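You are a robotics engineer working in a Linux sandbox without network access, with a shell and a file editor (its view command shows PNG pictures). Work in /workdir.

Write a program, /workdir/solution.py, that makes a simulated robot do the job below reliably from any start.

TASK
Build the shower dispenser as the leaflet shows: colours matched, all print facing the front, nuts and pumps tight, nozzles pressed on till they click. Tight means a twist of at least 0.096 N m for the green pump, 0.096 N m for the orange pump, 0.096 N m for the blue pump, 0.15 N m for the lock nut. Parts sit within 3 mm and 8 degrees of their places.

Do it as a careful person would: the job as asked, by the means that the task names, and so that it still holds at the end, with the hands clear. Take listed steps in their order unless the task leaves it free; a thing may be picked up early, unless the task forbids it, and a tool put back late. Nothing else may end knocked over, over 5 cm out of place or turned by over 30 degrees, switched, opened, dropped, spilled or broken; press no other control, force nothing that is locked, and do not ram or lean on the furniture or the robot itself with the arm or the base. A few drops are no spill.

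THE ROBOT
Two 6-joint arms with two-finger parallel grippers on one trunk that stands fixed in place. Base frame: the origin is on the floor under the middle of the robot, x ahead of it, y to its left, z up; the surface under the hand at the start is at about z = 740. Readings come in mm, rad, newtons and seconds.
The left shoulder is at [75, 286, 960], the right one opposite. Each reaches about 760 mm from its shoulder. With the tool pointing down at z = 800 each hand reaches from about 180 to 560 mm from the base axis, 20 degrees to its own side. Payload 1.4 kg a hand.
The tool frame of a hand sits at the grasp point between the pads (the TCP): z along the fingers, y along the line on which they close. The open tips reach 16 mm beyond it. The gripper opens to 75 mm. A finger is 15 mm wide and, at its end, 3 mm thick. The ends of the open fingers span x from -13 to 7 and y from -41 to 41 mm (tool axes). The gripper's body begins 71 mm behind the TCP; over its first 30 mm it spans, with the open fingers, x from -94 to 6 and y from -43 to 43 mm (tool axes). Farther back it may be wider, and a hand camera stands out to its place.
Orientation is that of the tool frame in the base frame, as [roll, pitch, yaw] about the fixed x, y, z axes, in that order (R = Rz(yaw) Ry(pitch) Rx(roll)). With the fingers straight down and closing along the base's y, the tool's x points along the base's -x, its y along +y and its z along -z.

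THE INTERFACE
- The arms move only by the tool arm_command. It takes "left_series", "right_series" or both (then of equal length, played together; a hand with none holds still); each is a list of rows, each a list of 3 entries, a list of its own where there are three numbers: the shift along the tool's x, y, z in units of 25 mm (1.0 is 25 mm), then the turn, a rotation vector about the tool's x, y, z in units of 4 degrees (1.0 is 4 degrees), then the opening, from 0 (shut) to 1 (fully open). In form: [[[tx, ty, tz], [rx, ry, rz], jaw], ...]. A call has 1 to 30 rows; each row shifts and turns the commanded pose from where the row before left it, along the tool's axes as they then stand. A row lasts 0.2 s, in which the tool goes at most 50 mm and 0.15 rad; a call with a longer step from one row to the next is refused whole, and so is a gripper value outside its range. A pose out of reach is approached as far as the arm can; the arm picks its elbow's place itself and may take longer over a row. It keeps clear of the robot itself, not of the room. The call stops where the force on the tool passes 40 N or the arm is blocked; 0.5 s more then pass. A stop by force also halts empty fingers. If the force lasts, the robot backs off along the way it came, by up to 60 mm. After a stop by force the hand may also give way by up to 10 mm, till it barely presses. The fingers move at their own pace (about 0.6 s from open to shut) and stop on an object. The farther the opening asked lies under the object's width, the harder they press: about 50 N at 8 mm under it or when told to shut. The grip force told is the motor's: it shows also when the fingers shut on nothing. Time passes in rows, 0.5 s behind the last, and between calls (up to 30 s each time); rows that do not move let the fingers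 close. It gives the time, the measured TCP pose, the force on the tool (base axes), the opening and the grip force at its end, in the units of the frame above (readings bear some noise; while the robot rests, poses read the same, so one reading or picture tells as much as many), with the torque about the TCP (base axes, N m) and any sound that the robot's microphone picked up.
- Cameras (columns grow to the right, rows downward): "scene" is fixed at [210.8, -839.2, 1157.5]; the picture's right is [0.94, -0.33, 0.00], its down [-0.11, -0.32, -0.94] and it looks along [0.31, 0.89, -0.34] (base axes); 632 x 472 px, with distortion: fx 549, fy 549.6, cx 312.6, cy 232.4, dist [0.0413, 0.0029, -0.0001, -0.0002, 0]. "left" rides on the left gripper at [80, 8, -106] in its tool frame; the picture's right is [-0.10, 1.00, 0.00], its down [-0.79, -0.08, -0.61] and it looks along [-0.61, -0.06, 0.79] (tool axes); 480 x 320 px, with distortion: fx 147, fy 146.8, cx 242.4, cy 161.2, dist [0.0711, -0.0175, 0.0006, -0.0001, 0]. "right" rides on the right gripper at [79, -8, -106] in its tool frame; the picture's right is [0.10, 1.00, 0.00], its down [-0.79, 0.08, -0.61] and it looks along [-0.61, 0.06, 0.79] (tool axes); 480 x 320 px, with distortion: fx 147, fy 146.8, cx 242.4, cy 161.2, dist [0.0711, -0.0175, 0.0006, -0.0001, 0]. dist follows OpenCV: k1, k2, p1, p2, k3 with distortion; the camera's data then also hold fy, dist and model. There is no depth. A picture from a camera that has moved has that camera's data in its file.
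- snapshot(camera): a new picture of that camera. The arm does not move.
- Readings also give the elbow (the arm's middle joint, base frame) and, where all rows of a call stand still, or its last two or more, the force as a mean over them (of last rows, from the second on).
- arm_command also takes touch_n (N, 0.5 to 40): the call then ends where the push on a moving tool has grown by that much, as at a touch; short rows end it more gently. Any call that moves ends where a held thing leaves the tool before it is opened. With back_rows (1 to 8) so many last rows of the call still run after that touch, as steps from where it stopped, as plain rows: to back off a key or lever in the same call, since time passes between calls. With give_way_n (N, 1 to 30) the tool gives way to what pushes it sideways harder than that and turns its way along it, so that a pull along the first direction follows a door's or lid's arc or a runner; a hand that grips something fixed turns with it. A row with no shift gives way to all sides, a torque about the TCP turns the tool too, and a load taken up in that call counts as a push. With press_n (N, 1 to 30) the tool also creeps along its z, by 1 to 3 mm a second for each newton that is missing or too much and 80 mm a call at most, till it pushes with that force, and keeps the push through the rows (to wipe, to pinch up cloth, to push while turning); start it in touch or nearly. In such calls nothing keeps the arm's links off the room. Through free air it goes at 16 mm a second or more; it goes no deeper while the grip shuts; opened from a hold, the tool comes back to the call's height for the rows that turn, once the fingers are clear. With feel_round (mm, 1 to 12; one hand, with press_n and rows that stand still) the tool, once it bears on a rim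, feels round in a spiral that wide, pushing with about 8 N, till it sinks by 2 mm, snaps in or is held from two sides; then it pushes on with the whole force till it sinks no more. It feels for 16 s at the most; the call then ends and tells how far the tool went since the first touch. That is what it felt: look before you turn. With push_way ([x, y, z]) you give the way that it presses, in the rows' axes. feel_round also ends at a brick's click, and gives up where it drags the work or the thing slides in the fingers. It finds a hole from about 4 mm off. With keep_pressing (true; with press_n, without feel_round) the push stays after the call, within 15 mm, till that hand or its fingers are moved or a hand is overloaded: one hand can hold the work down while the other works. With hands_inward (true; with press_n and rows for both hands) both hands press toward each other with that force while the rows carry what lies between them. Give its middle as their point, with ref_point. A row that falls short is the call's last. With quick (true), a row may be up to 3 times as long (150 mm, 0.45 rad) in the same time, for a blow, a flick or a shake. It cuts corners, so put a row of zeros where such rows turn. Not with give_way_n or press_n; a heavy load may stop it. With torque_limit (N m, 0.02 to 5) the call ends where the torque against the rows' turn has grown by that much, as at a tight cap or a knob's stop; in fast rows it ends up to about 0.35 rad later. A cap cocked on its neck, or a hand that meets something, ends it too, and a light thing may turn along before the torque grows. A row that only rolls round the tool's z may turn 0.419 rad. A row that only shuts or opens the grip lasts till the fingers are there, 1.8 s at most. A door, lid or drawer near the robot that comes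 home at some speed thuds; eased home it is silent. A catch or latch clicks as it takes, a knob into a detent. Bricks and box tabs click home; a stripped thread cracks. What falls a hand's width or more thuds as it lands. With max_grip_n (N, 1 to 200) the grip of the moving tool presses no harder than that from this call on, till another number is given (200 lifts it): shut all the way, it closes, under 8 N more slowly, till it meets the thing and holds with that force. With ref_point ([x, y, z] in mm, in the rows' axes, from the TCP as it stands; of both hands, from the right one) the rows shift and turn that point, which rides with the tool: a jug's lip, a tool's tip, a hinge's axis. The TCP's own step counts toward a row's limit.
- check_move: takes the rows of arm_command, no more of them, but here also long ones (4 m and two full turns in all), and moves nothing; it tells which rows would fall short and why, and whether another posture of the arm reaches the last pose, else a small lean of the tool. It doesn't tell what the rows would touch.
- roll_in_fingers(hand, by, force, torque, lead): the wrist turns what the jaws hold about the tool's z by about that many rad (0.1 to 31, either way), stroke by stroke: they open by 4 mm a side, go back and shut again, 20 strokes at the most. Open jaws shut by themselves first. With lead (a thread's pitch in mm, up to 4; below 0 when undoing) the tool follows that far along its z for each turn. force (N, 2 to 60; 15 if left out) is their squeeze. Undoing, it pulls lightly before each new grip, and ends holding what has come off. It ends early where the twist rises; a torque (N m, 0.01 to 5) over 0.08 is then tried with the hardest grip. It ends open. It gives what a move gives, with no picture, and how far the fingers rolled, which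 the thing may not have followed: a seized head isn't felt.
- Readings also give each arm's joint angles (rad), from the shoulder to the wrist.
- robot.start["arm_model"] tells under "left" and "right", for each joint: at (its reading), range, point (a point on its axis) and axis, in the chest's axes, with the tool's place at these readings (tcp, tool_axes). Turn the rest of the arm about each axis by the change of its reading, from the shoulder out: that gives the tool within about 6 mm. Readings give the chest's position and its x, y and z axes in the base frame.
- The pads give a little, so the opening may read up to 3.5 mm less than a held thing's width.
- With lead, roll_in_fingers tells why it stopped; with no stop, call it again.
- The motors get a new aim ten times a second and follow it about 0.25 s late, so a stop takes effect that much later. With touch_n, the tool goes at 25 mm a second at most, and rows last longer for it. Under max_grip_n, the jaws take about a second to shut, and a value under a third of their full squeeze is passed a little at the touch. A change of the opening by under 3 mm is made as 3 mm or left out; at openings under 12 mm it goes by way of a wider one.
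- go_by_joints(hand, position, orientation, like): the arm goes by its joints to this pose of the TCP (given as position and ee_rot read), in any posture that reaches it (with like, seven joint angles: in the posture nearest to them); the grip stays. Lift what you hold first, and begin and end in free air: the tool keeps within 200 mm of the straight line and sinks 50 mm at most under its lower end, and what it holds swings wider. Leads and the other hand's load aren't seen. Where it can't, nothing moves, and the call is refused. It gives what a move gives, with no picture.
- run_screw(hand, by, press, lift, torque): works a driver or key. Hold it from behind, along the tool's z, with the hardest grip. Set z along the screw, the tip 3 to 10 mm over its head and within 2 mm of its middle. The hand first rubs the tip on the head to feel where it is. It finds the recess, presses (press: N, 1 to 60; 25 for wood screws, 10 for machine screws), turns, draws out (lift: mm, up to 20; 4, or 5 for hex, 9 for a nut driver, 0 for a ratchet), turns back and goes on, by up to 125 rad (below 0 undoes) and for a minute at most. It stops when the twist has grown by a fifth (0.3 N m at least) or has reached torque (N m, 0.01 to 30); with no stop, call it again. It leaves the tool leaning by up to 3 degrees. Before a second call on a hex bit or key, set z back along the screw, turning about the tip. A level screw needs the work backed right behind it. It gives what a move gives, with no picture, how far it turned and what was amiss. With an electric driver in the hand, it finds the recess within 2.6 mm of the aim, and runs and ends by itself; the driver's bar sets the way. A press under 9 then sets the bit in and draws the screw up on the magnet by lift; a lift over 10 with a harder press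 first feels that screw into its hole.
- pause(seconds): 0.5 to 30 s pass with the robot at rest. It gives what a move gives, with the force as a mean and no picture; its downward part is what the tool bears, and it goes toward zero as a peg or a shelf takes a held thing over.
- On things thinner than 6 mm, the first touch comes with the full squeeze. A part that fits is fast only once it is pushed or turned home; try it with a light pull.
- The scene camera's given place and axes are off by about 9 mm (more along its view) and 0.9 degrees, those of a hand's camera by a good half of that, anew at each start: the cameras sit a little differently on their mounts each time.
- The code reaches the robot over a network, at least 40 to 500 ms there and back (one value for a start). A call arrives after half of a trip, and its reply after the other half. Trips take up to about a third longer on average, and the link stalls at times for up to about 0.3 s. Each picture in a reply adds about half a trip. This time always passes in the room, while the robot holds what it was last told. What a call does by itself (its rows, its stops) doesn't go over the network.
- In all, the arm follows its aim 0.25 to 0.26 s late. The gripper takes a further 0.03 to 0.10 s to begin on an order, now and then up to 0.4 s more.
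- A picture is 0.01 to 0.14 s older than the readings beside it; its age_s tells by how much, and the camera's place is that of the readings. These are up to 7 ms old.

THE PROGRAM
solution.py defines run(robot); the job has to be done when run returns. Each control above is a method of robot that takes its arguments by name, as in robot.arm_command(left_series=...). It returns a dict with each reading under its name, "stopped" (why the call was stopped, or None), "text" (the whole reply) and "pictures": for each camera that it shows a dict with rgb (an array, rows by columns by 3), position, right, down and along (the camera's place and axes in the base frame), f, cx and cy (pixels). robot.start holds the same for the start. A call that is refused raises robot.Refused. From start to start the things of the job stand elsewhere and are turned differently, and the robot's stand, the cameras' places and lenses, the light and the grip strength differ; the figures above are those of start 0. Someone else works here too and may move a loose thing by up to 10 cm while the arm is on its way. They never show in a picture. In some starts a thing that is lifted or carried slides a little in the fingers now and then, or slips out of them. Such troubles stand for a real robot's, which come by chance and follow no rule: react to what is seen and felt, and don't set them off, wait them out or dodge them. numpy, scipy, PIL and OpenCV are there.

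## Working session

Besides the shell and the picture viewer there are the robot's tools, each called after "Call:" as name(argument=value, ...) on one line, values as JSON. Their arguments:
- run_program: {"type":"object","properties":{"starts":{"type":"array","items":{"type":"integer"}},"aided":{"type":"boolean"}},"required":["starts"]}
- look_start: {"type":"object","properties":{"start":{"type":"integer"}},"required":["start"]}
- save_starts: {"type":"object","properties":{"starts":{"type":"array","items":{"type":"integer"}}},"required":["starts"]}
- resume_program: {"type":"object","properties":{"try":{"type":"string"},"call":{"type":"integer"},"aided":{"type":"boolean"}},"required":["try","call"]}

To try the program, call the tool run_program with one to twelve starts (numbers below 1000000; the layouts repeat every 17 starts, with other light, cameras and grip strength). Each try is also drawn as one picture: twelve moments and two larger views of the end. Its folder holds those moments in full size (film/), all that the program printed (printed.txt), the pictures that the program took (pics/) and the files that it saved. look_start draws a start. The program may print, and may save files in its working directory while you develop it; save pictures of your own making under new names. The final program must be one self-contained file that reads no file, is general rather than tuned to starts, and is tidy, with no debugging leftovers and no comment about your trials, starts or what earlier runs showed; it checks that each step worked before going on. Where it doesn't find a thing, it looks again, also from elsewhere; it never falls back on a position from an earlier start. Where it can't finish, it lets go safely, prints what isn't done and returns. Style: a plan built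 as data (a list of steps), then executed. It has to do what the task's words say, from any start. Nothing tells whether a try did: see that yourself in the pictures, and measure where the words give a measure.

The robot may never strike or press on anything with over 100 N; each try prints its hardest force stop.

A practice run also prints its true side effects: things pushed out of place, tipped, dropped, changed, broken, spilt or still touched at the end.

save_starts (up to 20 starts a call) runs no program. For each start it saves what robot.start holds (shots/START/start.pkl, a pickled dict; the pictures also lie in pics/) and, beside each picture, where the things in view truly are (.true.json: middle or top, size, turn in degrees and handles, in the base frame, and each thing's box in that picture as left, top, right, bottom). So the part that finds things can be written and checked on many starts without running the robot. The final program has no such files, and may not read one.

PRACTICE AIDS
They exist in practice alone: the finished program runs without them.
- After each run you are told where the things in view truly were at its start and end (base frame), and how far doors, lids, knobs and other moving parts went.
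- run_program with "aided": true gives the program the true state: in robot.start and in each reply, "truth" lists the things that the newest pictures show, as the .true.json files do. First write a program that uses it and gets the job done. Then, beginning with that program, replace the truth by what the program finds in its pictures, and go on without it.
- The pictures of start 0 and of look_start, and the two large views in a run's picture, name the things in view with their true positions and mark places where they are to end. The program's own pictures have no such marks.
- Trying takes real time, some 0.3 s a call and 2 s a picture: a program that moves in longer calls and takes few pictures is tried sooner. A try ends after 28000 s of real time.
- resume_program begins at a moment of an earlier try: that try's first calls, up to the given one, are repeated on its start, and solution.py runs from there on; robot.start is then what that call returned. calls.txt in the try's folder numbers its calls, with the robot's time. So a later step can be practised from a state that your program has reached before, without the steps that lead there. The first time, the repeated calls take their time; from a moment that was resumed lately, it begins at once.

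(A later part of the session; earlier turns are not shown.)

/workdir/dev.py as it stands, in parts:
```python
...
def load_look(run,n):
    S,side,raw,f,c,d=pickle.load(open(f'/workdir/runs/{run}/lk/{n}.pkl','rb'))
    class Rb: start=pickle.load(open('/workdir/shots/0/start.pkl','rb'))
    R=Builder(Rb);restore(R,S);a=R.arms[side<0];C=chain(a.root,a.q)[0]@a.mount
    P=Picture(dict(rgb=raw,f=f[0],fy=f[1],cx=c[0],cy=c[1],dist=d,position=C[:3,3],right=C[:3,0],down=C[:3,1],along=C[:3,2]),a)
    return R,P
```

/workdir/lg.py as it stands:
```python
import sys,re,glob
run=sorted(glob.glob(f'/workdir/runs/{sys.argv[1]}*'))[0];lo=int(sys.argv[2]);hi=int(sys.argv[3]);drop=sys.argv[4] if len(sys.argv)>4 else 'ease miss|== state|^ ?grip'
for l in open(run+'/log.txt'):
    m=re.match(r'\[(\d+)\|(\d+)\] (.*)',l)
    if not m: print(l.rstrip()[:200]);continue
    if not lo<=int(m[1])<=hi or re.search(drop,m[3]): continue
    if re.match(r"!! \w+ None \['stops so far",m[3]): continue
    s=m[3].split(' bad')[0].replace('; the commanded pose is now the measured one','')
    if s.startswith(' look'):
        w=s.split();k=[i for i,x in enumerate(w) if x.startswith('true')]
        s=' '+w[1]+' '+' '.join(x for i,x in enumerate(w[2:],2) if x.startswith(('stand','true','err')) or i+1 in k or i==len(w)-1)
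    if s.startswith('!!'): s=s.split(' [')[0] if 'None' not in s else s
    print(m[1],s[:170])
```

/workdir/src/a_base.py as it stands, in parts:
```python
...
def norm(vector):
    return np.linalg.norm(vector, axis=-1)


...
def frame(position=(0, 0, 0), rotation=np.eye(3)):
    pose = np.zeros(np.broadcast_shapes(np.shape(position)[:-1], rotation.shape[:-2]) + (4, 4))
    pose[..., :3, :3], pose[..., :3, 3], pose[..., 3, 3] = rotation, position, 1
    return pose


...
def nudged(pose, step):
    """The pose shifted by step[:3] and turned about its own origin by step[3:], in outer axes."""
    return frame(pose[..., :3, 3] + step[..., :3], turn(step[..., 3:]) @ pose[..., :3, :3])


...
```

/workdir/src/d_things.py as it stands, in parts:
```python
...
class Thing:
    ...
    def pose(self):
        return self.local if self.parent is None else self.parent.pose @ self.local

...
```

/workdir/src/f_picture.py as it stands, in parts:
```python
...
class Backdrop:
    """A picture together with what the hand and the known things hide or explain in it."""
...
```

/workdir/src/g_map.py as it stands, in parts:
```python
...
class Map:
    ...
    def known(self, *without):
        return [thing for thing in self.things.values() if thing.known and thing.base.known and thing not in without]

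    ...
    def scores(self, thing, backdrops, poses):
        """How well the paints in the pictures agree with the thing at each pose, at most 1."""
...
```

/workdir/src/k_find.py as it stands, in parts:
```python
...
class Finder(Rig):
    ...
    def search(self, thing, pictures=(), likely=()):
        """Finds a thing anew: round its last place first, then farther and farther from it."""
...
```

```bash
cd /workdir && sed -n 1,255p src/d_things.py | cut -c1-220 | sed -n 60,200p
```

```text
def on_front(y, across, up):
    return np.insert(grid(across, up), 1, y, axis=1)


def is_printed(colour, share, inner, outer):
    """From -1 to 1: whether the inner probes have lost this share of the colour that the outer ones have."""
    plain, inner, outer = (np.log(rgb) - np.log(rgb).mean() for rgb in (SHADES[PAINTS.index(colour)], inner + 2, outer + 2))
    inner, outer = np.array([inner, outer]) @ plain / (plain @ plain)
    return np.clip(2.5 * (outer - inner) / max(outer, 0.4) / share - 1.25, -1, 1)


def is_closed(inner, outer):
    """From -1 to 1: whether the inner colour is as bright as the outer one."""
    return np.clip((0.3 - abs(np.log((inner.mean() + 4) / (outer.mean() + 4)))) / 0.2, -1, 1)


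def stand_kind():
    solids, ridges = [block("steel", 0, 0, (0, FLOOR), 240, 88)], []
    for x in POCKETS.values():
        solids.append(block("black", x, SLOT_ROW, (FLOOR, SLOT_TOP), 57, 11))
        ridges.append(loop(np.array([[1, 1], [-1, 1], [-1, -1], [1, -1]]) * 25.25 + [x, ROW], POCKET_TOP))
        for side in (-25.25, 25.25):
            solids += [block("steel", x + side, ROW, (FLOOR, POCKET_TOP), 2.5, 53, drawn=False),
                       block("steel", x, ROW + side, (FLOOR, POCKET_TOP), 53, 2.5, drawn=False)]
    for x in POSTS:
        solids += [rod("steel", x, ROW, (FLOOR, POST_TOP), 13.8), rod("steel", x, ROW, (POST_TOP - 1, STUD_TOP), 7.8, (0, 1))]
    marks = [Mark(block("grey", 0, 0, (0, 8), 240, 88)), Mark(block("black", 0, SLOT_ROW, (5, 14), 181, 11), 0.3)]
    grasps = [grasp for x in (-31, 31) for grasp in pinches((x, ROW, 10), 14, (90, -90), range(-20, 60, 10))]
    return Kind(solids, marks, [rest(0)], grasps, weight=9.0, ridges=ridges)


def flask_kind(colour):
    solids = [block(colour, 0, 0, (0, 102.8), 46, 46, 5, (3, 4)), rod(colour, 0, 0, (102, 130), 22.9)]
    marks = [Mark(block(colour, 0, 0, (1, 102), 44, 44)), Mark(drum(colour, (104, 130), 23), 0.3)]
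    grasps = pinches((0, 0, 108), 22.9, ALL_ROUND, (-42, -25, 0, 15, 25, 35, 50, 60, 70, 80), best=20)
    twins, across = spun(Z, (0, 90, 180, 270)), np.linspace(-13, 13, 5)
    rests = [rest(0), *rest(23, X, 90) @ twins]
    grasps += [grasp for lying in rests[1:] for grasp in pinches_lying(lying, on_axis(50), 17.0, 46, (-15, 10, 35))]
    sign = Sign(twins, on_front(-23, across, np.linspace(40, 84, 8)),
                on_front(-23, across, (18, 26, 96)), -Y, functools.partial(is_printed, colour, 0.9), 700)
    return Kind(solids, marks, rests[:2], grasps, weight=0.6, sign=sign, parks=rests, rims=[rim(0, 0, 130, 17)])


def plate_kind(colour):
    twins = np.array([np.eye(4), spun(Z, 180), *[frame(28 * Z) @ spun(axis, 180) for axis in (X, Y)]])
    flat = rest(1.9, X, -90)
    grasps = pinches((0, 0, 16), 49.2, (90,), (-35, -20, 0, 10, 20, 30, 45, 50, 55), best=45)
    grasps += pinches((0, -2, 22), 49.2, (90,), (30, 45, 55), best=45, cost=3)
    grasps += pinches((0, 0, 16), 3.8, (0,), (-20, 0, 20, 40), cost=0.5)
    grasps += pinches_lying(flat, on_axis(23), 1.0, 49.2)
    grasps = [grasp._replace(pose=twin @ grasp.pose) for twin in twins for grasp in grasps]
    across = np.linspace(-19, 19, 20)
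    sign = Sign(twins, on_front(-1.9, across, (17, 18.7, 20.3, 22)), on_front(-1.9, across[::2], (8, 12)), -Y,
                functools.partial(is_printed, colour, 0.5), 280)
    return Kind([block(colour, 0, 0, (0, 28), 49.2, 3.8)], [Mark(block(colour, 0, 0, (5, 28), 49.2, 3.8))],
                [rest(4), rest(0), flat, flat @ twins[1]], grasps, sign=sign)


def bar_kind():
    holes = [(x, 0, 6, 26) for x in POCKETS.values()]
    rims = [rim(*hole) for hole in holes] + [rim(x, 0, 6, 9) for x in POSTS]
    marks = [Mark(block("grey", 0, 0, (0, 6), 240, 40), holes=holes)]
    grasps = [grasp for x, z, cost in ((0, -2.5, 0), (0, 1.5, 2), (-31, 1.5, 3), (31, 1.5, 3), (-85, 1.5, 5), (85, 1.5, 5))
              for grasp in pinches((x, 0, z), 40, (0, 180), range(-10, 60, 10), cost=cost)]
    grasps += [grasp for y in (-15.7, 15.7) for grasp in pinches((0, y, 0.5), 8.6, (0, 180), (10, 20, 30), cost=2)]    # by a hole
    return Kind([block("black", 0, 0, (0, 6), 240, 40)], marks, [rest(10), rest(0)], grasps, weight=0.5, rims=rims)


def nut_kind():
    twins, lying = np.array([np.eye(4), frame(16 * Z) @ spun(Y, 180)]), rest(10.7, X, 90)
    grasps = pinches((0, 0, 4), 21.4, ALL_ROUND, (-15, 0, 10, 20, 30, 40, 50))
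    grasps += [grasp._replace(pose=twins[1] @ grasp.pose) for grasp in pinches((0, 0, 4), 21.4, ALL_ROUND[::2], (-33, 10, 49))]
    grasps += [grasp._replace(pose=spun(Z, yaw) @ grasp.pose) for yaw in ALL_ROUND[::3]
               for grasp in pinches_lying(lying, on_axis(2, 14), 5.0, 21.4)]
    ring = np.c_[outline(2, 2, 1, 8), np.zeros(8)]
    sign = Sign(twins, 1.8 * ring + 16 * Z, 7 * ring + 16 * Z, Z, is_closed, 300)
    return Kind([rod("steel", 0, 0, (0, 16), 21.4, (0, 2))], [Mark(drum("grey", (0, 15), 21))], [rest(0), lying], grasps,
                round_=True, sign=sign, least=0.3, slack=12.0)


def pump_kind(colour):
    solids = [rod(colour, 0, 0, (97.3, 114.3), 31.8, (0, 1.5)), rod(colour, 0, 0, (113, 122.4), 15),
              rod("white", 0, 0, (121, 134), 7.2), rod("white", 0, 0, (80, 98), 12), rod("white", 0, 0, (0, 81), 5.2)]
    grasps = pinches((0, 0, 101), 31.8, ALL_ROUND, (-42, -30, 0, 10, 20, 30, 40, 52, 62, 72, 82))
    turned = rest(134, Y, 180)
    grasps += [grasp._replace(pose=inverse(turned) @ grasp.pose)
               for grasp in pinches((0, 0, TABLE + 23), 31.8, ALL_ROUND[::2], (30, 50, 58), cost=1.5)]
    marks = [Mark(drum(colour, (97, 115), 32)), Mark(drum("white", (5, 96), 8), 0.8)]
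    rests = [rest(10), rest(15.9, X, 90), rest(2.6, X, 82.2), rest(76, X, 123), turned]
    return Kind(solids, marks, rests, grasps, round_=True, slack=12.0, parks=rests[1:2])


def nozzle_kind(colour):
    solids = [rod(colour, 0, 0, (0, 17.8), 21.2, (0, 1.5)), block(colour, 0, -21, (11, 17), 6.7, 26)]
    marks = [Mark(drum(colour, (0, 18), 21.5)), Mark(block(colour, 0, -24, (11, 17), 6.7, 20), 0.7)]
    headings = [middle + side for middle in (90, -90) for side in range(-30, 31, 15)]
    grasps = pinches((0, 0, 4), 21.2, headings, (-15, 0, 10, 20, 30, 40, 50))
    turned = rest(17.8, Y, 180)
    across = pinches((0, 0, TABLE + 3), 21.2, (90, -90), (-15, 10, 35), cost=1.5)
    along = pinches((0, -11.9, TABLE + 1), 44.6, (-12, 12, 168, 192), (-33, 49), cost=1.5)
    grasps += [grasp._replace(pose=inverse(turned) @ grasp.pose) for grasp in across + along]
    sides = [rest(10.6, Y, 90 * side) @ spun(Z, 12 * side) for side in (1, -1)]
    grasps += [grasp for side in sides for grasp in pinches_lying(side, on_axis(14) - 11.9 * Y, 2.0, 44.6)]
    return Kind(solids, marks, [rest(0), turned, *sides], grasps, slack=12.0)


def rack_kind():
    solids = [block("wood", 0, 0, (0, 4), 180, 62, drawn=False), block("wood", 0, 0, (98.6, 107.4), 180, 39),
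              *[block("wood", x, 0, (4, 99), 7.5, 39) for x in (-86, 86)]]
    return Kind(solids, [Mark(block("wood", 0, 0, (0, 107), 180, 42))], [rest(0)])


def holder_kind():
    solids = [block("wood", 0, 0, (0, 4), 240, 24, drawn=False), block("wood", 0, 0, (0, 14), 210, 12, drawn=False)]
    return Kind(solids, [Mark(block("wood", 0, 0, (0, 6), 240, 24))], [rest(0)])


def cradle_kind():
    """The two wooden supports that the bar lies on."""
    supports = [block("wood", x, 0, (0, 13), 14, 62, drawn=False) for x in (-82, 82)]
    return Kind([*supports, block("wood", 0, 0, (0, 4), 164, 14, drawn=False)], [], [rest(0)])


def leaflet_kind():
    """The slanted board on its foot; its origin is the middle of its lower edge."""
    def prism(paint, *profile):
        return Solid([[x, y, z] for x in (-213, 213) for y, z in profile], paint, drawn=False)

    board = (0, 0), (170, 250), (173, 248), (3, -2)
    return Kind([prism("white", *board, (170, 0))], [Mark(prism("grey", *board))], [rest(0)], faces_us=True)


def hand_solids(side, opening):
    """Fingers, body, and last the camera with its stalk, in the tool's frame."""
    def finger(sign, *sections):
        return Solid([[x, sign * (opening / 2 + y), z] for z, front, back, inner, outer in sections
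                      for x in (front, back) for y in (inner, outer)], "black")

    sections = [(16, 7, -4, 0, 3), (-24, 7, -48, 1, 13), (-50, 7, -93, 3, 20), (-71, 7, -94, 3, 20)]
    fingers = [finger(sign, *part) for sign in (-1, 1) for part in (sections[:2], sections[1:])]
    stalk = Solid([[x, 8 * side + y, z + rise] for x, z in ((-20, -108), (80, -118))
```

```bash
cd /workdir && python3 lg.py 031_start1059 556 575 'ease miss|== state' ; echo; python3 lg.py 031_start1061 296 322 '== state'; echo;  python3 lg.py 031_start1069 715 790 '== state|ease miss' | head -70
```

```text
556  grope 1 at [2.5,2.7,130.6] miss [0,0.3,-1.9] [-0,-0.1,-0]
557  grope 25 at [1.1,-0.1,129.8] miss [1.1,-0.1,-2.7] [-0.1,-0.2,-0.2]
558  r stand:.70 bnoz:.78 true[66,-7,167]y0t1 err[-1.9,4.2,-2.3]
558  feel_in True [0,0,0] -4.0
565 !! arm_command stopped in row 1 (right hand): the arm was blocked
565  rebase 0 104
567  press False soft 3.2 calls 9 [0.7,0,-0.2] [0.2,-0.3,-0] [-2.4,-1.9,29.2]
568  r stand:.65 bnoz:.77 true[66,-6,167]y0t1 err[-1.8,4,-2.6]
570 !! arm_command None ['heard: thud']
570  grip [29.9] -> 29.7 0.0
571 !! arm_command None ['heard: thud']
572  r stand:.75 bnoz:.00 true[450,-68,-732]y75t88 err[-387.8,64.5,893.9]
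572 TROUBLE blue nozzle the blue nozzle did not click ['attempt', 'click_on']
572 STEP blue nozzle
572 search blue nozzle [450.5,-99.3,901.3]
574  r 

296  grip [29.4] -> 29.4 0.1
298  r bnam:-1.00 true[62.8,-32.8,20]y1t0 err[-0.7,-0.1,-0.4]
298 STEP second nut
298 take second nut right [212.6,-371,739.9] head -27 pitch 15 w 21.4
300  r snut:.79 true[254.9,-239,8]y22t0 err[-0.7,-0.9,-0.7]
301  ease miss [2.6,-2.2,-3.4] [0.2,-0.5,0] lag [7.7,-15.2,7.9,13.2,-4.2,-9.7]
302  ease miss [-0.2,0.3,-1] [0.3,0.2,0.2] lag [4.9,-18,8.9,6.6,-5.2,-10.4]
303  grip [0] -> 20.7 59.8
305  r snut:.74 true[255.8,-236.9,51]y22t0 err[-0.6,-1.5,0]
307  r stand:.91 snut:.30 true[109.6,9.8,155]y-44t1 err[-1,-0.5,-0.2]
307 insert second nut
308  ease miss [0.3,-1.9,-4.8] [0.2,0.4,0.2] lag [5.8,-14.1,1.8,2.7,-2.9,-10.4]
309  r stand:.85 snut:.67 true[106.7,8.6,145]y-44t2 err[4.3,-0.8,-5.6]
310  ease miss [0.5,-1,-0.9] [-0.2,-0.2,0.2] lag [4.8,-10.4,1.6,4.5,0.9,-11.1]
311  r stand:.85 snut:.71 true[101.7,9.3,155]y-44t4 err[4.2,-0.8,-7]
312  ease miss [-0.2,1,0.6] [0.1,-0.1,0.2] lag [2.5,-8.5,1.2,3.4,-2.4,-11.2]
313  r stand:.89 snut:.65 true[100.7,8.3,141]y-44t5 err[3.6,-0.7,-7]
313  feel_in True [0,0,0] -5.4
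315  grip [29.7] -> 29.7 0.0
316  winding right 0 -142.5 232.5
318  r stand:.71 bnam:-1.00 true[62.8,-32.8,20]y1t0 err[-0.7,-0.6,-0.1]
319  ease miss [0.9,-0.2,-0.6] [0.6,-0.3,0.2] lag [4.8,4.4,-8.7,12.6,-8.8,-8.3]
320  grip [0,200] -> 7.0 59.3
320 TROUBLE second nut the second nut is not on its thread ['attempt', 'screw_on', 'screw_down']
320 STEP second nut
321  grip [16] -> 16.0 0.0
322 search second nut [467.7,-237,873.8]

716  r stand:.83 bpum:.96 true[62.1,7.9,91]y30t0 err[0,0.5,1.4]
716 STEP blue nozzle
716 take blue nozzle right [325.6,-236.7,740.3] head -80 pitch 20 w 21.2
718  r bnoz:.60 true[191.3,-154.4,9]y26t0 err[-17.1,15.4,1.6]
722  grip [0] -> 21.4 57.7
724  r bnoz:.00 true[195.4,-152.4,51]y38t23 err[-19.8,12.4,2.1]
726  r stand:.78 bnoz:.00 true[72.3,15.7,189]y146t23 err[-6.2,-20.8,1.6]
726 insert blue nozzle
728  r stand:.82 bnoz:.52 true[67.3,16.8,177]y147t23 err[-5.3,-20.5,1.5]
730  r stand:.78 bnoz:.00 true[68.3,14.8,171]y147t25 err[-5.6,-20.4,3.1]
732  r stand:.77 bnoz:.49 true[67.3,16.8,177]y147t24 err[-6,-19.4,2.6]
734  grope 1 at [3.6,2.6,132.5] miss [1.1,0.1,-0] [-0.2,-0.2,0.1]
735  grope 25 at [0.1,1,129.7] miss [0.1,1,-2.8] [-0.1,-0.6,0.1]
736  r stand:.75 bnoz:.00 true[69.3,16.8,161]y148t28 err[-6.3,-18.9,3.2]
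736  feel_in True [0,0,0] -4.2
742  rebase 0 94
744  press False soft 3.4 calls 8 [5,1.2,-3.3] [0.1,-1,-0.1] [-2.5,-1.5,25.9]
745  r stand:.80 bnoz:.00 true[68.4,21.8,158]y148t30 err[-6.7,-19.2,2.7]
745 TROUBLE blue nozzle the blue nozzle is not on its stem ['attempt', 'click_on']
745 STEP blue nozzle
748  r stand:.79 bnoz:.00 true[70.2,12.8,178]y149t31 err[-6.8,-18.8,3.7]
748 insert blue nozzle
750  r stand:.80 bnoz:.00 true[70.3,14.8,172]y149t31 err[-6.9,-19,3.6]
752  r stand:.79 bnoz:.00 true[69.3,16.8,173]y148t30 err[-6.3,-18.8,2.7]
754  r stand:.76 bnoz:.00 true[69.3,13.8,175]y149t31 err[-6.9,-19.2,3.1]
756  r stand:.80 bnoz:.00 true[68.3,14.8,177]y149t31 err[-6.5,-18.4,3]
758  grope 1 at [1.7,3.5,133] miss [-0.8,1,0.5] [0.3,0.1,-0.1]
759  grope 25 at [-2.8,1.4,133.5] miss [-2.8,1.4,1] [0.5,0.1,0.1]
760  grope 25 at [0.6,1.9,133.6] miss [0.6,1.9,1.1] [0.2,-0.1,-0.2]
760  feel_in False [0,0,0] -0.4
763  r stand:.78 bnoz:.00 true[68.3,17.8,178]y150t32 err[-6.3,-19.6,2.2]
765  r stand:.78 bnoz:.00 true[68.3,14.8,175]y150t32 err[-6.6,-19,2.6]
767  grope 1 at [2.1,3.4,132.8] miss [-0.4,0.9,0.3] [0.1,-0,-0]
768  grope 25 at [0.6,1.6,134] miss [0.6,1.6,1.5] [0.2,0,-0]
769  grope 25 at [1.8,1.9,134.2] miss [1.8,1.9,1.7] [0.6,0.1,-0.2]
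769  feel_in False [0,0,0] 0.2
772  r stand:.80 bnoz:.00 true[69.3,14.8,174]y151t33 err[-6.3,-19.1,2.5]
774  r stand:.79 bnoz:.00 true[69.3,16.8,176]y151t33 err[-6.7,-19.5,2.1]
776  grope 1 at [0.6,5.1,128.8] miss [0.4,0.3,-3.7] [-0.1,0.2,0]
777  r stand:.75 bnoz:.00 true[68.4,19.8,161]y151t33 err[-6.6,-19,2.1]
777  feel_in True [0,1.3,0] -5.2
783  rebase 0 93
785  press False soft 3.4 calls 8 [3.9,1.6,-4.5] [0.3,-0.6,0.1] [-3.9,-1.2,26.3]
786  r stand:.77 bnoz:.00 true[67.4,22.8,157]y153t42 err[-7.7,-19.1,2.9]
786 TROUBLE blue nozzle the blue nozzle is not on its stem ['attempt', 'click_on']
786 STEP blue nozzle
787 set_down blue nozzle [311.7,-153.1,740] -90 0
789  r bnoz:.54 true[109.4,-150.9,30]y153t44 err[-6.5,-15.8,15.3]
789 TROUBLE blue nozzle the blue nozzle has swung in the fingers ['attempt', 'empty_hands', 'put_aside', 'set_down', 'set_down', 'correct']
789 STEP blue nozzle
789 set_down blue nozzle [360,-449.8,740] 180 0
```

```bash
cd /workdir && python3 lg.py 031_start1069 480 575 '== state|ease miss' | cut -c1-130 | head -90; python3 lg.py 031_start1069 84 110 '== state'| cut -c1-130
```

```text
480  r stand:.87 opum:.91 true[4.1,3.9,189]y36t3 err[-0.2,-0.2,2.6]
480  feel_in True [0,0,0] -11.7
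480 insert orange pump
482  r stand:.81 opum:.78 true[1.2,10,129]y36t0 err[-0.1,-0.9,2.4]
484  r stand:.84 opum:.87 true[1.1,8,133]y36t1 err[-0.1,-0.7,2.3]
486  r stand:.82 opum:.88 true[1.2,9,118]y36t1 err[-0.7,-0.1,1.7]
486  feel_in True [0,0,0] -3.6
486 insert orange pump
488  r stand:.80 opum:.92 true[-1.8,10,116]y36t0 err[-0.2,0.7,2.1]
490  r stand:.86 opum:.78 true[2.1,5,110]y36t2 err[-0.6,0.9,2.6]
492  r stand:.87 opum:.82 true[-0.9,7,112]y36t2 err[-0.1,1.3,2.2]
494  grope 25 at [2.3,-4.2,25.4] miss [2.3,-4.2,-5.1] [-0.9,-0.6,-0]
495  r stand:.84 opum:.87 true[1.1,7,97]y36t1 err[0.6,-1.6,2.4]
495  feel_in True [0,0,0] -6.0
497  grip [39.6] -> 39.6 0.1
498  winding right 20 -172.5 135.0
500  r stand:.88 bnam:-1.00 true[62.4,-32.1,20]y0t0 err[-0.3,0,-0.5]
503  grip [0,21] -> 31.2 17.1
504  stroke 135 twist -0.002 lag 0.08 tq 0.08 open 31.1 pad [-0.1,0.5,11.1]
505  stroke 135 twist -0.050 lag -0.02 tq 0.08 open 30.9 pad [-3.1,-1.1,8]
506  stroke 135 twist -0.031 lag 0.03 tq 0.07 open 31.4 pad [-1.2,-0.9,9.1]
507  stroke 135 twist -0.013 lag 0.08 tq 0.05 open 30.9 pad [-2,-0.7,8.4]
508  stroke 135 twist -0.048 lag 0.04 tq 0.02 open 31.2 pad [-2.1,-0.8,7.3]
509  stroke 135 twist 0.149 lag 0.22 tq 0.24 open 31.0 pad [-0.8,0.1,8]
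510  stroke 45 twist 0.052 lag 0.15 tq 0.11 open 30.9 pad [-0.2,-0.3,8.7]
511  stroke 135 twist 0.046 lag 0.13 tq 0.12 open 31.0 pad [-1.9,-0.7,7.6]
512  stroke 135 twist 0.084 lag 0.16 tq 0.17 open 31.0 pad [-1.4,-0.5,6.7]
513  stroke 135 twist 0.149 lag 0.27 tq 0.19 open 31.1 pad [-1.7,-2.1,6.5]
514  stroke 45 twist 0.074 lag 0.14 tq 0.17 open 30.8 pad [0.4,0.2,9.6]
515  stroke 135 twist 0.115 lag 0.24 tq 0.15 open 31.0 pad [-1.2,-0.3,7.3]
516  stroke 45 twist 0.092 lag 0.14 tq 0.20 open 30.9 pad [-1.4,0.5,8.4]
517  stroke 135 twist 0.173 lag 0.24 tq 0.27 open 30.4 pad [-5.2,-6.5,7.2]
519  grip [39.2] -> 39.3 0.1
520 TROUBLE orange pump the orange pump did not come tight ['attempt', 'screw_on', 'screw_down']
520 STEP orange pump
520  winding right 20 -172.5 135.0
522  r stand:.91 bnam:-1.00 true[62.4,-32.1,20]y0t0 err[-0.3,0,-0.5]
525  grip [0,21] -> 31.4 17.2
526  stroke 135 twist 0.104 lag 0.23 tq 0.14 open 30.1 pad [-5.4,-7.2,6.5]
527  stroke 45 twist 0.072 lag 0.19 tq 0.11 open 30.9 pad [-1.2,0.1,9.6]
528  stroke 135 twist 0.074 lag 0.15 tq 0.16 open 30.9 pad [-2.3,-0.5,8.8]
529  stroke 135 twist 0.126 lag 0.20 tq 0.21 open 31.0 pad [-1.9,-0.8,7.7]
530  stroke 45 twist 0.092 lag 0.18 tq 0.16 open 30.9 pad [-2.8,1,9.7]
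531  stroke 135 twist 0.150 lag 0.24 tq 0.22 open 31.0 pad [-1.3,-0.3,8]
532  stroke 45 twist 0.094 lag 0.19 tq 0.16 open 30.9 pad [-0.9,-0.4,9.8]
533  stroke 135 twist 0.129 lag 0.22 tq 0.20 open 30.9 pad [-1.6,-0.8,9.2]
534  stroke 45 twist 0.051 lag 0.16 tq 0.10 open 30.8 pad [-2.2,0.5,10.2]
535  stroke 135 twist 0.139 lag 0.27 tq 0.17 open 31.0 pad [-3.6,-3.7,7.8]
536  stroke 45 twist 0.072 lag 0.18 tq 0.12 open 30.9 pad [-2.5,0.5,10.2]
537  stroke 135 twist 0.089 lag 0.18 tq 0.16 open 30.9 pad [-2,-0.5,9.8]
538  stroke 135 twist 0.137 lag 0.23 tq 0.20 open 31.1 pad [-3,-2.1,8.4]
539  stroke 45 twist 0.080 lag 0.18 tq 0.14 open 30.9 pad [-2,1.1,9.1]
540  stroke 135 twist 0.098 lag 0.19 tq 0.17 open 31.1 pad [-1.6,-0.5,8.5]
541  stroke 45 twist 0.086 lag 0.18 tq 0.15 open 30.9 pad [-3.3,1.2,10.1]
542  stroke 135 twist 0.104 lag 0.18 tq 0.19 open 31.0 pad [-2.6,-2,8.3]
544  grip [40] -> 40.0 0.1
545 TROUBLE orange pump the orange pump did not come tight ['attempt', 'screw_on', 'screw_down']
545 STEP orange pump
545  winding right 20 -172.5 135.0
547  r stand:.88 bnam:-1.00 true[62.4,-32.1,20]y0t0 err[-0.3,0,-0.5]
550  grip [0,21] -> 31.2 17.3
551 !! arm_command stopped in row 12 (right hand): the held thing left the tool
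551 TROUBLE orange pump the arm was stopped: stopped in row 12 (right hand): the held thing left the tool ['attempt', 'screw_on', 
551 STEP blue pump
551  rebase 3 32
552 !! go_by_joints stopped (right hand): the held thing left the tool
552 TROUBLE blue pump the arm was stopped: stopped (right hand): the held thing left the tool ['attempt', 'get_clear', 'grip', 'gr
552 STEP blue pump
552  rebase 0 33
555  grip [9] -> 10.0 0.1
556 take blue pump right [450.6,-373.2,750.2] head -4 pitch 30 w 31.8
558  r bpum:.82 true[325.7,-20.7,77]y-1t0 err[0.7,1.2,1.9]
560  grip [0] -> 30.8 58.5
562  r bpum:.75 true[325.7,-21.7,187]y-1t0 err[0,1.5,2.9]
564  r stand:.89 bpum:.90 true[61.1,6.9,223]y32t0 err[-0.3,0.6,2.2]
564 insert blue pump
566  r stand:.89 bpum:.90 true[60.2,10,209]y32t0 err[-0.3,-0.3,2.5]
568  r stand:.89 bpum:.90 true[62.1,5.9,213]y32t0 err[-0.2,0.8,2.1]
570  r stand:.90 bpum:.91 true[62.1,6.9,209]y32t0 err[0.1,-0.4,2.1]
572  r stand:.90 bpum:.89 true[62.2,8.9,214]y32t0 err[-0.5,0,2.4]
574  r stand:.88 bpum:.89 true[62.1,6.9,191]y32t1 err[-0.3,0.1,2.3]
574  feel_in True [0,0,0] -10.2
574 insert blue pump
85  l ofla:.90 true[-169.7,-96.1,110]y164t1 err[-0.2,-1.1,0.6]
88  l stand:.00 ofla:.50 true[3.1,4.9,107]y-1t1 err[0.8,1.7,0.7]
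88 insert orange flask
89  ease miss [-2.4,-1.3,-2.3] [-0,0,-0.2] lag [4.5,7.8,-33.6,17.4,-3.6,-1.1]
90  l stand:.71 ofla:.52 true[1.1,5,98]y-1t1 err[1.3,0.8,-0.2]
91  ease miss [-1.7,3,-4.4] [0.4,0.6,0.1] lag [-0.5,8.8,-45,15.4,-2.7,1.7]
92  l stand:.70 ofla:.51 true[-2.9,6.1,97]y-1t0 err[1,0.4,-0]
93  ease miss [-0.6,1.3,4] [-0,-0.2,-0.2] lag [-0.2,15,-18.2,-0.2,-3.8,7.2]
94  l stand:.73 ofla:.51 true[-1.9,8,105]y-1t1 err[2.1,0.3,-0.3]
95  ease miss [-0,0.2,-6] [0,0.5,0.3] lag [-1.1,7.9,-35.4,20.8,-0.6,-1.7]
96  l stand:.76 ofla:.63 true[-0.9,8,79]y-1t1 err[-3.7,1.9,0.3]
96  feel_in True [0,0,0] -10.9
97  ease miss [-1.3,-0.7,3.2] [-0,0.2,0.2] lag [2.2,17.2,-16,-2.4,-3.5,-3.2]
98 TROUBLE orange flask the orange flask did not go all the way down ['attempt', 'set_in', 'push_home']
98 STEP orange flask
101  l stand:.74 ofla:.47 true[7.1,5.9,116]y-1t4 err[-3.3,1.6,-0.7]
101 insert orange flask
102  ease miss [0.5,0.4,-1.2] [-0,-0.1,-0.1] lag [-1.1,-4.6,-5.9,0.7,-4.2,3.7]
103  l stand:.73 ofla:.61 true[3.1,7.9,100]y-1t5 err[-3.7,1.6,-0.7]
104  ease miss [-2.3,-0.4,3.2] [-0.2,-0.1,-0.2] lag [1.9,10.1,-18.9,2.7,-3.5,2.6]
105  l stand:.78 ofla:.53 true[4.1,5.9,105]y0t6 err[-3.3,2,-0.7]
106  ease miss [2.7,-2.5,5.5] [-0.4,-0.3,0.1] lag [1.4,-4.9,23.4,-15,-1.4,-0.8]
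107  grope 25 at [0.6,8.6,23.2] miss [0.6,0.6,-0.7] [0,-0.1,-0.1]
108  grope 25 at [0.6,8.1,22.5] miss [0.6,0.1,-1.4] [-0.1,0.1,-0.1]
108  feel_in False [0,0,0] -2.9
110  ease miss [0.7,-2.3,0.9] [-0.2,-0.2,0.1] lag [3.9,0.8,-4.1,4.4,-4.2,-3.8]
```

```bash
cd /workdir && cat > tw.py <<'E'
import glob,re,sys
for f in sorted(glob.glob('runs/03[01]*/log.txt')+glob.glob('runs/029*/log.txt')):
    out=[];cur=None
    for l in open(f):
        if 'STEP' in l: cur=None;name=l.split('STEP ')[1].strip()
        m=re.search(r'grip \[0,21\] -> (\S+) (\S+)',l)
        if m: cur=[];out.append((name[0],m[2],cur))
        m=re.search(r'stroke (\d+) twist (\S+)',l)
        if m and cur is not None: cur.append(float(m[2]))
    if out: print(f[5:18],' | '.join(f"{n} {g} "+' '.join(f'{x*100:.0f}' for x in c[-6:]) for n,g,c in out)[:200])
E
python3 tw.py; ls runs/031_start1069; grep -il "crack" runs/*/log.txt | head
```

```text
029_start1037 g 20.1 -0 -1 2 -4 24 24 | o 19.4 -4 -6 4 2 26 29 | b 19.7 -4 -1 0 1 10 14
029_start1039 g 16.7 1 -2 -1 23 29 | o 20.7 1 1 -0 2 28 31 | b 17.1 -5 1 1 9 30 25
029_start1041 g 17.6 -8 -7 -7 -6 17 19 | o 16.8 -3 4 0 -0 20 16 | b 17.6 -1 0 4 25 26
029_start1045 g 16.6 -3 -2 -2 23 13 | o 17.0 -4 -5 -2 -4 10 23 | b 17.6 0 0 -0 -1 19 13
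029_start1046 g 17.6 3 3 5 22 24 | o 17.3 4 1 2 19 22 | b 17.6 3 3 2 4 21 28
029_start1047 g 17.9 -5 -4 -2 14 19 | o 19.1 -6 -2 -4 -3 16 10 | b 17.1 -1 -4 -4 25 12
029_start1048 g 17.5 2 2 1 22 27 | o 17.2 1 2 4 24 28 | b 16.8 2 3 4 25 24
029_start1050 g 20.4 -0 3 2 4 25 27 | o 18.6 -4 0 -2 36 26 | b 20.0 -1 -1 -0 27 28
029_start1053 g 19.3 -11 -10 -6 19 19 | o 17.4 2 -2 -2
031_start1054 g 17.5 -6 -4 -1 4 29 16 | o 19.3 -2 -2 -5 26 28 | b 19.6 3 3 0 25 25
031_start1055 g 20.1 2 -1 1 | g 20.3 23 29 | o 20.1 -0 1 3 28 29 | b 17.6 1 0 1 32 30
031_start1057 g 19.0 -4 -4 -5 -6 14 14 | o 19.6 -3 -5 -6 22 15 | b 19.3 -7 -6 -6 18 17
031_start1059 g 19.8 -1 -1 -0 0 27 22 | o 19.4 -2 -2 -2 6 20 19 | b 19.1 -6 -5 -5 -7 15 24
031_start1060 g 18.4 -2 -1 -4 -2 17 23 | o 21.4 1 -0 2 -0 23 34 | b 18.0 1 -2 -1 6 28 12
031_start1066 g 17.6 1 1 -1 -2 10 24 | o 17.2 -0 0 -1 1 30 35 | b 19.9 -4 -2 0 31 22
031_start1067 g 19.4 -2 -1 1 -2 18 21 | o 18.1  | o 0.1  | b 18.9 -3 1 0 27 31 | o 0.1 
031_start1068 g 18.6 2 2 -0 24 29 | o 20.7 -0 2 1 1 24 20 | b 18.0 -2 -1 -3 -0 30 20
031_start1069 g 17.2 -0 -3 1 -3 11 26 | o 17.1 8 15 7 12 9 17 | o 17.2 9 14 8 10 9 10 | o 17.3  | b 17.0 3 -0 -2 22 15 | o 17.1 8 14 10
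031_start1070 g 17.4 -1 -5 -3 24 29 | o 17.2 -6 -5 0 16 17 | b 20.3 -5 -5 -8 17 19
calls.txt
film
film.png
lk
log.txt
pics
printed.txt
solution.py
st
```

```bash
cd /workdir && python3 lg.py 031_start1057 284 302 '== state|ease miss' | cut -c1-130 ; python3 lg.py 031_start1060 318 335 '== state|ease miss' | cut -c1-130; python3 lg.py 031_start1055 352 366 '== state|ease miss' | cut -c1-130; sed -n 1,30p src/c_kin.py
```

```text
284  stroke 120 twist -0.066 lag 0.02 tq 0.01 open 20.7 pad [-0.1,0.4,16.4]
285  stroke 120 twist -0.025 lag 0.04 tq 0.07 open 20.6 pad [0.1,1.7,16.9]
286  stroke 120 twist -0.031 lag 0.03 tq 0.07 open 20.7 pad [-0.1,1.1,15.5]
287  stroke 120 twist -0.022 lag 0.07 tq 0.05 open 20.7 pad [-0.3,0.9,17]
288  stroke 120 twist -0.055 lag 0.03 tq 0.02 open 20.6 pad [-0.2,1.1,17.5]
289  stroke 120 twist -0.018 lag 0.06 tq 0.06 open 20.6 pad [0.1,1.7,17.6]
290  stroke 120 twist 0.130 lag 0.18 tq 0.24 open 20.7 pad [-1,-1.3,16.4]
291 !! arm_command stopped in row 15 (right hand): the held thing left the tool
291 TROUBLE first nut the arm was stopped: stopped in row 15 (right hand): the held thing left the tool ['attempt', 'screw_on', 's
291 STEP first nut
291  rebase 1 26
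294  grip [9] -> 10.0 0.1
295  winding right 20 -172.5 120.0
297  r stand:.86 bnam:-1.00 true[61.9,-33.8,20]y1t0 err[0.7,0.7,-0.8]
300  grip [0,200] -> 20.7 51.2
301  stroke 120 twist 0.161 lag 0.25 tq 0.23 open 20.7 pad [-0.9,-1.7,11.3]
302  stroke 45 twist 0.383 lag 0.47 tq 0.46 open 20.6 pad [-3.1,0.1,13.7]
318  stroke 158 twist 0.016 lag 0.09 tq 0.10 open 20.6 pad [0.9,0.6,9.4]
319  stroke 158 twist -0.054 lag -0.02 tq 0.07 open 20.4 pad [0.9,0.7,9]
320  stroke 158 twist -0.019 lag 0.06 tq 0.06 open 20.4 pad [1.1,0.9,9.4]
321  stroke 158 twist -0.068 lag 0.04 tq -0.02 open 20.6 pad [1.9,0.4,8.8]
322  stroke 158 twist 0.271 lag 0.34 tq 0.36 open 20.8 pad [-4.5,1.7,8.3]
323  stroke 45 twist 0.074 lag 0.14 tq 0.17 open 20.0 pad [-1.7,9.1,9.3]
324 !! arm_command stopped in row 10 (left hand): the held thing left the tool
324 TROUBLE first nut the arm was stopped: stopped in row 10 (left hand): the held thing left the tool ['attempt', 'screw_on', 'sc
324 STEP first nut
324  rebase 26 3
327  grip [9] -> 10.0 0.1
328  winding left 10 -225.0 142.5
330  l stand:.92 bnam:-1.00 true[61.4,-34.1,20]y0t0 err[0.7,0.8,-0.5]
333  grip [0,200] -> 20.8 52.3
334  stroke 142 twist 0.388 lag 0.50 tq 0.44 open 20.6 pad [2.9,-0.4,6.4]
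335  stroke 45 twist 0.216 lag 0.30 tq 0.29 open 20.6 pad [1.9,2.3,8.7]
353  grip [0,21] -> 30.9 20.1
354  stroke 232 twist 0.022 lag 0.13 tq 0.07 open 30.9 pad [0.7,-0.2,4.4]
355  stroke 232 twist -0.007 lag 0.08 tq 0.07 open 31.0 pad [1.2,-0.1,2.6]
356  stroke 232 twist 0.011 lag 0.10 tq 0.08 open 30.9 pad [1.9,-0.6,3.1]
357 !! arm_command stopped in row 21 (right hand): the held thing left the tool
357 TROUBLE green pump the arm was stopped: stopped in row 21 (right hand): the held thing left the tool ['attempt', 'screw_on', '
357 STEP green pump
357  rebase 1 22
360  grip [18] -> 17.9 0.1
361  winding right 0 -135.0 232.5
363  r stand:.54 bnam:-1.00 true[62.8,-32.3,20]y0t0 err[-0.5,-0,-0.2]
365  grip [0,21] -> 30.9 20.3
366  stroke 232 twist 0.226 lag 0.33 tq 0.28 open 31.0 pad [-0.8,0.6,3.5]


# ---------------------------------------------------------------- kinematics
# Joint angles here are yaw, three pitches, the wrist's bend and its roll, alike for both arms.

SHOULDER, UPPER_ARM, FOREARM, WRIST = 20.0, 264.0, np.array([245.0, 0, 60.0]), 74.0
TCP = np.array([44.0, 0, 166.3])        # from the wrist, in the tool's axes
CAMERA = np.array([88.0, 0, -120])      # the middle of its housing, in the tool's frame
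DOWN = np.diag([-1.0, 1, -1])
LOWEST = np.array([-2.4, -1.53, -1.15, -3.1, -1.53, -2.05])
HIGHEST = np.array([2.4, 2.05, 1.48, -0.04, 1.53, 2.05])
HOME = np.array([0.0, -0.12, 0.22, -0.35, 0, 0])
STIFFNESS = np.array([80.0, 80, 80, 10, 10, 10])     # N m for each rad
FRICTION = np.array([3, 9.5, 8, 5.5, 4.5, 5.5]) / 1000   # rad by which a joint trails its aim


def aimed(position, heading, pitch=0.0, roll=0.0):
    """A tool pose that leans towards a heading; the camera lies behind it, unless rolled. In degrees."""
    return frame(position) @ spun(Z, heading) @ spun(Y, -np.asarray(pitch)) @ spun(Z, roll) @ frame(rotation=DOWN)


def chain(root, q):
    """The tool's pose, and a point on each joint's axis with that axis."""
    yaw = about(Z, q[..., 0])
    upper, fore, wrist = (yaw @ about(Y, q[..., 1:k].sum(-1)) for k in (2, 3, 4))
    bend = wrist @ about(X, q[..., 4])
    tool = bend @ about(Z, q[..., 5]) @ DOWN
    links = [root + 0 * yaw[..., 0], yaw[..., 0] * SHOULDER, upper[..., 2] * UPPER_ARM,
             fore @ FOREARM, wrist[..., 2] * -WRIST, 0 * yaw[..., 0]]
    points = np.cumsum(np.stack(links, -2), -2)
```

```bash
cd /workdir && sed -n 95,180p src/f_picture.py; cat > tn.py <<'E'
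from dev import *
import glob,re
for f in sorted(glob.glob('runs/031*/log.txt')+glob.glob('runs/029*/log.txt')):
    run=f.split('/')[1]
    for l in open(f):
        m=re.match(r'\[(\d+)\|\d+\]  look . (.)noz:(\S+) (true\S+)? ?(err\S+)?',l)
        if not m: continue
        try: R,P=load_look(run,int(m[1]))
        except Exception as e: continue
        t=R.things[{'g':'green','o':'orange','b':'blue'}[m[2]]+' nozzle']
        if not t.known: continue
        B=Backdrop(P,R.map.known(t));c=t.kind.marks[0].centre
        turned=nudged(t.pose@frame(c),np.outer(np.arange(0,360,6)*DEG,np.eye(6)[5]))@frame(-c)
        s=R.map.scores(t,[B],turned)
        e=norm(np.array(eval(m[5][3:]))) if m[5] else -1
        if s.max()-s[0]>0.04 or e>5: print(run[-4:],m[1],m[2],'held' if t.parent else 'loose',m[3],f'err {e:.0f} s0 {s[0]:.2f} best {s.max():.2f} at {s.argmax()*6}')
        else: print('.',end='')
E
python3 tn.py
```

```text
        flat /= np.maximum(norm(flat)[..., None] / 6, 1)
        return self.distort(flat) * self.focal + self.centre

    def rays(self, pixels):
        flat = seen = (pixels - self.centre) / self.focal
        for _ in range(6):
            flat = flat + seen - self.distort(flat)
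        return unit(np.concatenate([flat, np.ones_like(flat[..., :1])], -1)) @ self.pose[:3, :3].T

    def shows(self, pixels, margin=4):
        return ((pixels >= margin) & (pixels <= self.size - 1 - margin)).all(-1)

    def cast(self, pixels, things):
        """What the hand and these things put at these pixels: distance, paint, and whether it is the hand."""
        rays = self.rays(pixels).reshape(-1, 3)
        depth, paint, hand = np.full(len(rays), 5000.0), np.zeros(len(rays), int), np.zeros(len(rays), bool)
        for shape, pose in [(thing.kind, thing.pose) for thing in things] + [(self.hand, self.tool)]:
            far, painted = shape.cast(apply(inverse(pose), self.pose[:3, 3]), rays @ pose[:3, :3])
            nearer = far < depth
            depth[nearer], paint[nearer], hand[nearer] = far[nearer], painted[nearer], shape is self.hand
        return [value.reshape(pixels.shape[:-1]) for value in (depth, paint, hand)]

    def edge_offsets(self, pixels, normals, contrasts, ridges, reach):
        """Along each normal: where the picture has a line of the kind expected, and how clear it is."""
        steps = np.arange(-np.ceil(3 * reach) - 2.5, np.ceil(3 * reach) + 2.6, 0.5)
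        line, along = pixels[:, None] + normals[:, None] * steps[:, None], normals[:, None, ::-1] * [1, -1]
        rgb = self.raw * self.gain
        profile = sum(sample(rgb, line + k * along, borderMode=cv2.BORDER_REPLICATE) for k in (-1, 0, 1)) / 3
        rise = profile[:, 5:-3] - profile[:, 3:-5]
        answer = np.where(contrasts.any(1)[:, None], (rise * contrasts[:, None]).sum(-1), 0.4 * norm(rise))
        answer[ridges] = 0.5 * (profile[:, 4:-4] - (profile[:, 8:] + profile[:, :-8]) / 2)[ridges].mean(-1)
        before, here, after, steps = answer[:, :-2], answer[:, 1:-1], answer[:, 2:], steps[5:-5]
        merit = ((here >= before) & (here > after)) * np.maximum(here, 0) * np.exp(-(steps / reach) ** 2 / 2)
        best = np.arange(len(pixels)), merit.argmax(1)
        bend = np.minimum(before[best] - 2 * here[best] + after[best], -1e-6)
        offsets = steps[best[1]] + np.clip(0.25 * (before[best] - after[best]) / bend, -0.25, 0.25)
        return offsets, (merit[best] > 0) * here[best] ** 2 / (here[best] ** 2 + 12)


class Backdrop:
    """A picture together with what the hand and the known things hide or explain in it."""

    def __init__(self, picture, things):
        self.picture = picture
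        cells = grid(*[np.arange(COARSE // 2, size + COARSE, COARSE) for size in picture.size[::-1]])[:, ::-1]
        depth, paint, _ = picture.cast(cells.reshape(-1, len(np.unique(cells[:, 0])), 2), things)
        self.depth, self.paint = cv2.erode(depth.astype(np.float32), np.ones((3, 3))), paint
        self.maps = {}

    def enlarged(self, coarse):
        width, height = self.picture.size
        return coarse.repeat(COARSE, 0).repeat(COARSE, 1)[:height, :width]

    def open_map(self, paint):
        """A paint's likeness, with zeros where a known thing has that paint."""
        if paint not in self.maps:
            alike = [PAINTS.index(name) for name in (("steel", "white", "black") if paint in ("grey", "white") else [paint])]
            taken = cv2.dilate(np.isin(self.paint, alike).astype(np.uint8), np.ones((3, 3)))
            likeness = self.picture.likeness[paint]
            if paint == "orange":
                wooden = self.enlarged(self.paint == PAINTS.index("wood"))
                likeness = np.where(wooden, np.minimum(likeness, -self.picture.likeness["wood"]), likeness)
            self.maps[paint] = (likeness * self.enlarged(taken == 0)).astype(np.int16)
        return self.maps[paint]

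    def paint_at(self, paint, points, distance):
        """From -1 to 1, how much these points look like a paint; zero where that is hidden or explained."""
        pixels = self.picture.pixels(points)
        free = sample(self.depth, pixels / COARSE - 0.33, mode=cv2.INTER_NEAREST) > distance - 12
        return sample(self.open_map(paint), pixels) * free / 100

    def evidence(self, kind, poses):
        """For each pose: how well the marks' outlines agree with the picture, and how much of them is in view."""
        total, eyes = np.zeros((2, len(poses))), apply(inverse(poses), self.picture.pose[:3, 3])
        for mark in kind.marks:
            facing = mark.faces @ eyes.T > (mark.faces * mark.points).sum(-1)[..., None]
            point, pose = np.nonzero(facing[0] != facing[1])
            placed = np.einsum("nij,...nj->...ni", poses[pose, :3, :3], mark.probes[:, :, point], optimize=True)
            distance = norm(eyes[pose] - mark.points[point])
            inside, outside = self.paint_at(mark.paint, (placed + poses[pose, :3, 3]).astype(np.float32), distance)
            seen = (inside != 0) & (outside != 0)
            weights = mark.lengths[point] * np.minimum(1, 250 / distance) * mark.share
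            weights /= np.bincount(pose, mark.lengths[point], len(poses))[pose]
            for row, values in zip(total, (seen * (inside - outside) / 2, seen)):
                row += np.bincount(pose, weights * values.mean(0), len(poses))
        return total
.1037 689 g held .79 err 3 s0 0.50 best 0.63 at 240
.1037 717 o held .57 err 2 s0 0.49 best 0.61 at 264
1037 737 b loose .00 err 61 s0 0.00 best 0.00 at 0
.1037 750 b held .60 err 0 s0 0.37 best 0.60 at 72
1037 752 b held .71 err 1 s0 0.45 best 0.70 at 306
..1037 763 b held .68 err 2 s0 0.51 best 0.56 at 258
.1039 544 g held .57 err 1 s0 0.47 best 0.72 at 54
1039 546 g held .83 err 2 s0 0.50 best 0.74 at 306
..1039 559 g held .57 err 2 s0 0.37 best 0.54 at 90
.1039 583 o held .65 err 2 s0 0.44 best 0.60 at 150
.1039 660 b held .69 err 2 s0 0.50 best 0.62 at 264
.1041 636 g held .73 err 5 s0 0.38 best 0.53 at 264
.1041 663 o held .55 err 2 s0 0.35 best 0.50 at 24
1041 665 o held .65 err 1 s0 0.53 best 0.66 at 276
..1041 677 o held .59 err 1 s0 0.39 best 0.52 at 264
.1041 727 b held .67 err 1 s0 0.49 best 0.57 at 150
.1045 653 g held .70 err 2 s0 0.51 best 0.69 at 240
.1045 777 o held .75 err 2 s0 0.42 best 0.52 at 258
.1045 823 b held .61 err 2 s0 0.49 best 0.60 at 282
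.1046 40 b held .71 err 2 s0 0.49 best 0.63 at 102
1046 42 b held .70 err 1 s0 0.51 best 0.65 at 108
.1046 611 g loose .75 err 5 s0 0.60 best 0.60 at 0
1046 617 g held .63 err 4 s0 0.47 best 0.57 at 192
.1046 647 o held .78 err 3 s0 0.42 best 0.56 at 276
1046 666 o held .76 err 2 s0 0.49 best 0.65 at 282
..1046 677 o held .79 err 2 s0 0.45 best 0.69 at 264
.1046 699 b held .71 err 2 s0 0.47 best 0.69 at 240
.1047 546 g held .64 err 1 s0 0.40 best 0.57 at 144
.1047 575 o held .56 err 1 s0 0.40 best 0.57 at 30
1047 577 o held .52 err 3 s0 0.50 best 0.66 at 30
..1047 590 o held .56 err 3 s0 0.36 best 0.49 at 162
.1047 620 b held .84 err 1 s0 0.46 best 0.57 at 144
.1048 643 g held .61 err 1 s0 0.42 best 0.59 at 246
.1048 696 o held .65 err 2 s0 0.42 best 0.66 at 228
.1048 761 b held .54 err 1 s0 0.37 best 0.51 at 168
1048 784 b held .57 err 2 s0 0.21 best 0.36 at 150
1048 789 b loose .00 err 16 s0 0.11 best 0.20 at 174
.1048 795 b held .64 err 1 s0 0.50 best 0.63 at 150
1050 605 g loose .00 err 57 s0 0.00 best 0.00 at 0
.1050 619 g held .51 err 4 s0 0.45 best 0.60 at 102
.1050 648 o held .82 err 4 s0 0.55 best 0.71 at 120
1050 650 o held .82 err 2 s0 0.58 best 0.70 at 120
1050 655 o loose .94 err 3 s0 0.59 best 0.69 at 246
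.1050 663 o held .67 err 3 s0 0.40 best 0.59 at 264
.1050 694 b held .59 err 3 s0 0.42 best 0.57 at 246
1050 721 b held .65 err 6 s0 0.45 best 0.45 at 0
1050 726 b loose .98 err 2 s0 0.54 best 0.60 at 102
.1050 734 b held .61 err 2 s0 0.45 best 0.56 at 246
1050 758 b held .69 err 28 s0 0.41 best 0.41 at 0
1050 763 b loose .00 err 32 s0 -0.07 best 0.01 at 192
....1054 39 b held .55 err 1 s0 0.52 best 0.70 at 318
1054 41 b held .63 err 2 s0 0.45 best 0.71 at 318
..1054 473 g held .63 err 4 s0 0.40 best 0.57 at 120
.1054 505 o held .49 err 4 s0 0.33 best 0.46 at 108
.1054 533 b held .58 err 1 s0 0.55 best 0.71 at 348
1054 535 b held .61 err 2 s0 0.49 best 0.62 at 342
..1054 546 b held .68 err 2 s0 0.49 best 0.70 at 120
.1055 472 g held .66 err 1 s0 0.42 best 0.70 at 216
.1055 502 o held .61 err 1 s0 0.45 best 0.62 at 138
.1055 529 b held .66 err 2 s0 0.50 best 0.63 at 240
.1057 516 g held .65 err 1 s0 0.35 best 0.56 at 240
.1057 560 o held .83 err 4 s0 0.45 best 0.67 at 30
.1057 587 b held .62 err 3 s0 0.53 best 0.60 at 102
..1059 494 g held .51 err 1 s0 0.39 best 0.55 at 234
.1059 522 o held .64 err 4 s0 0.39 best 0.56 at 276
.1059 548 b held .69 err 4 s0 0.50 best 0.62 at 276
.1060 545 g held .68 err 2 s0 0.40 best 0.56 at 246
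1060 547 g held .68 err 3 s0 0.44 best 0.57 at 246
..1060 559 g held .52 err 2 s0 0.46 best 0.62 at 210
.1060 586 o held .63 err 1 s0 0.40 best 0.52 at 102
.1060 614 b held .52 err 2 s0 0.44 best 0.59 at 210
.1066 514 g held .61 err 4 s0 0.43 best 0.58 at 222
1066 516 g held .69 err 1 s0 0.51 best 0.69 at 222
..1066 529 g held .76 err 2 s0 0.49 best 0.62 at 240
.1066 600 o held .57 err 1 s0 0.36 best 0.49 at 210
.1066 631 b held .58 err 1 s0 0.40 best 0.57 at 204
.1068 522 g held .56 err 3 s0 0.47 best 0.58 at 264
.1068 551 o held .66 err 2 s0 0.38 best 0.49 at 240
.1068 644 b held .66 err 2 s0 0.50 best 0.64 at 222
.1069 624 g held .55 err 3 s0 0.41 best 0.65 at 240
..1069 682 o held .57 err 5 s0 0.46 best 0.72 at 96
1069 684 o held .68 err 1 s0 0.45 best 0.69 at 102
..1069 695 o held .74 err 2 s0 0.52 best 0.68 at 270
1069 718 b loose .60 err 23 s0 0.48 best 0.64 at 138
1069 724 b held .00 err 23 s0 0.27 best 0.56 at 162
1069 789 b held .54 err 23 s0 0.42 best 0.64 at 156
1069 791 b held .53 err 27 s0 0.31 best 0.55 at 150
1069 796 b loose .64 err 26 s0 0.48 best 0.62 at 144
1069 798 b loose .55 err 24 s0 0.47 best 0.63 at 144
.1070 486 g held .68 err 2 s0 0.49 best 0.64 at 246
1070 488 g held .81 err 2 s0 0.49 best 0.67 at 246
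..1070 500 g held .64 err 2 s0 0.44 best 0.58 at 228
.1070 529 o held .62 err 3 s0 0.41 best 0.52 at 228
.1070 573 b held .78 err 2 s0 0.63 best 0.74 at 342
1070 575 b held .80 err 3 s0 0.60 best 0.75 at 342
..1070 586 b held .64 err 2 s0 0.51 best 0.64 at 240
```

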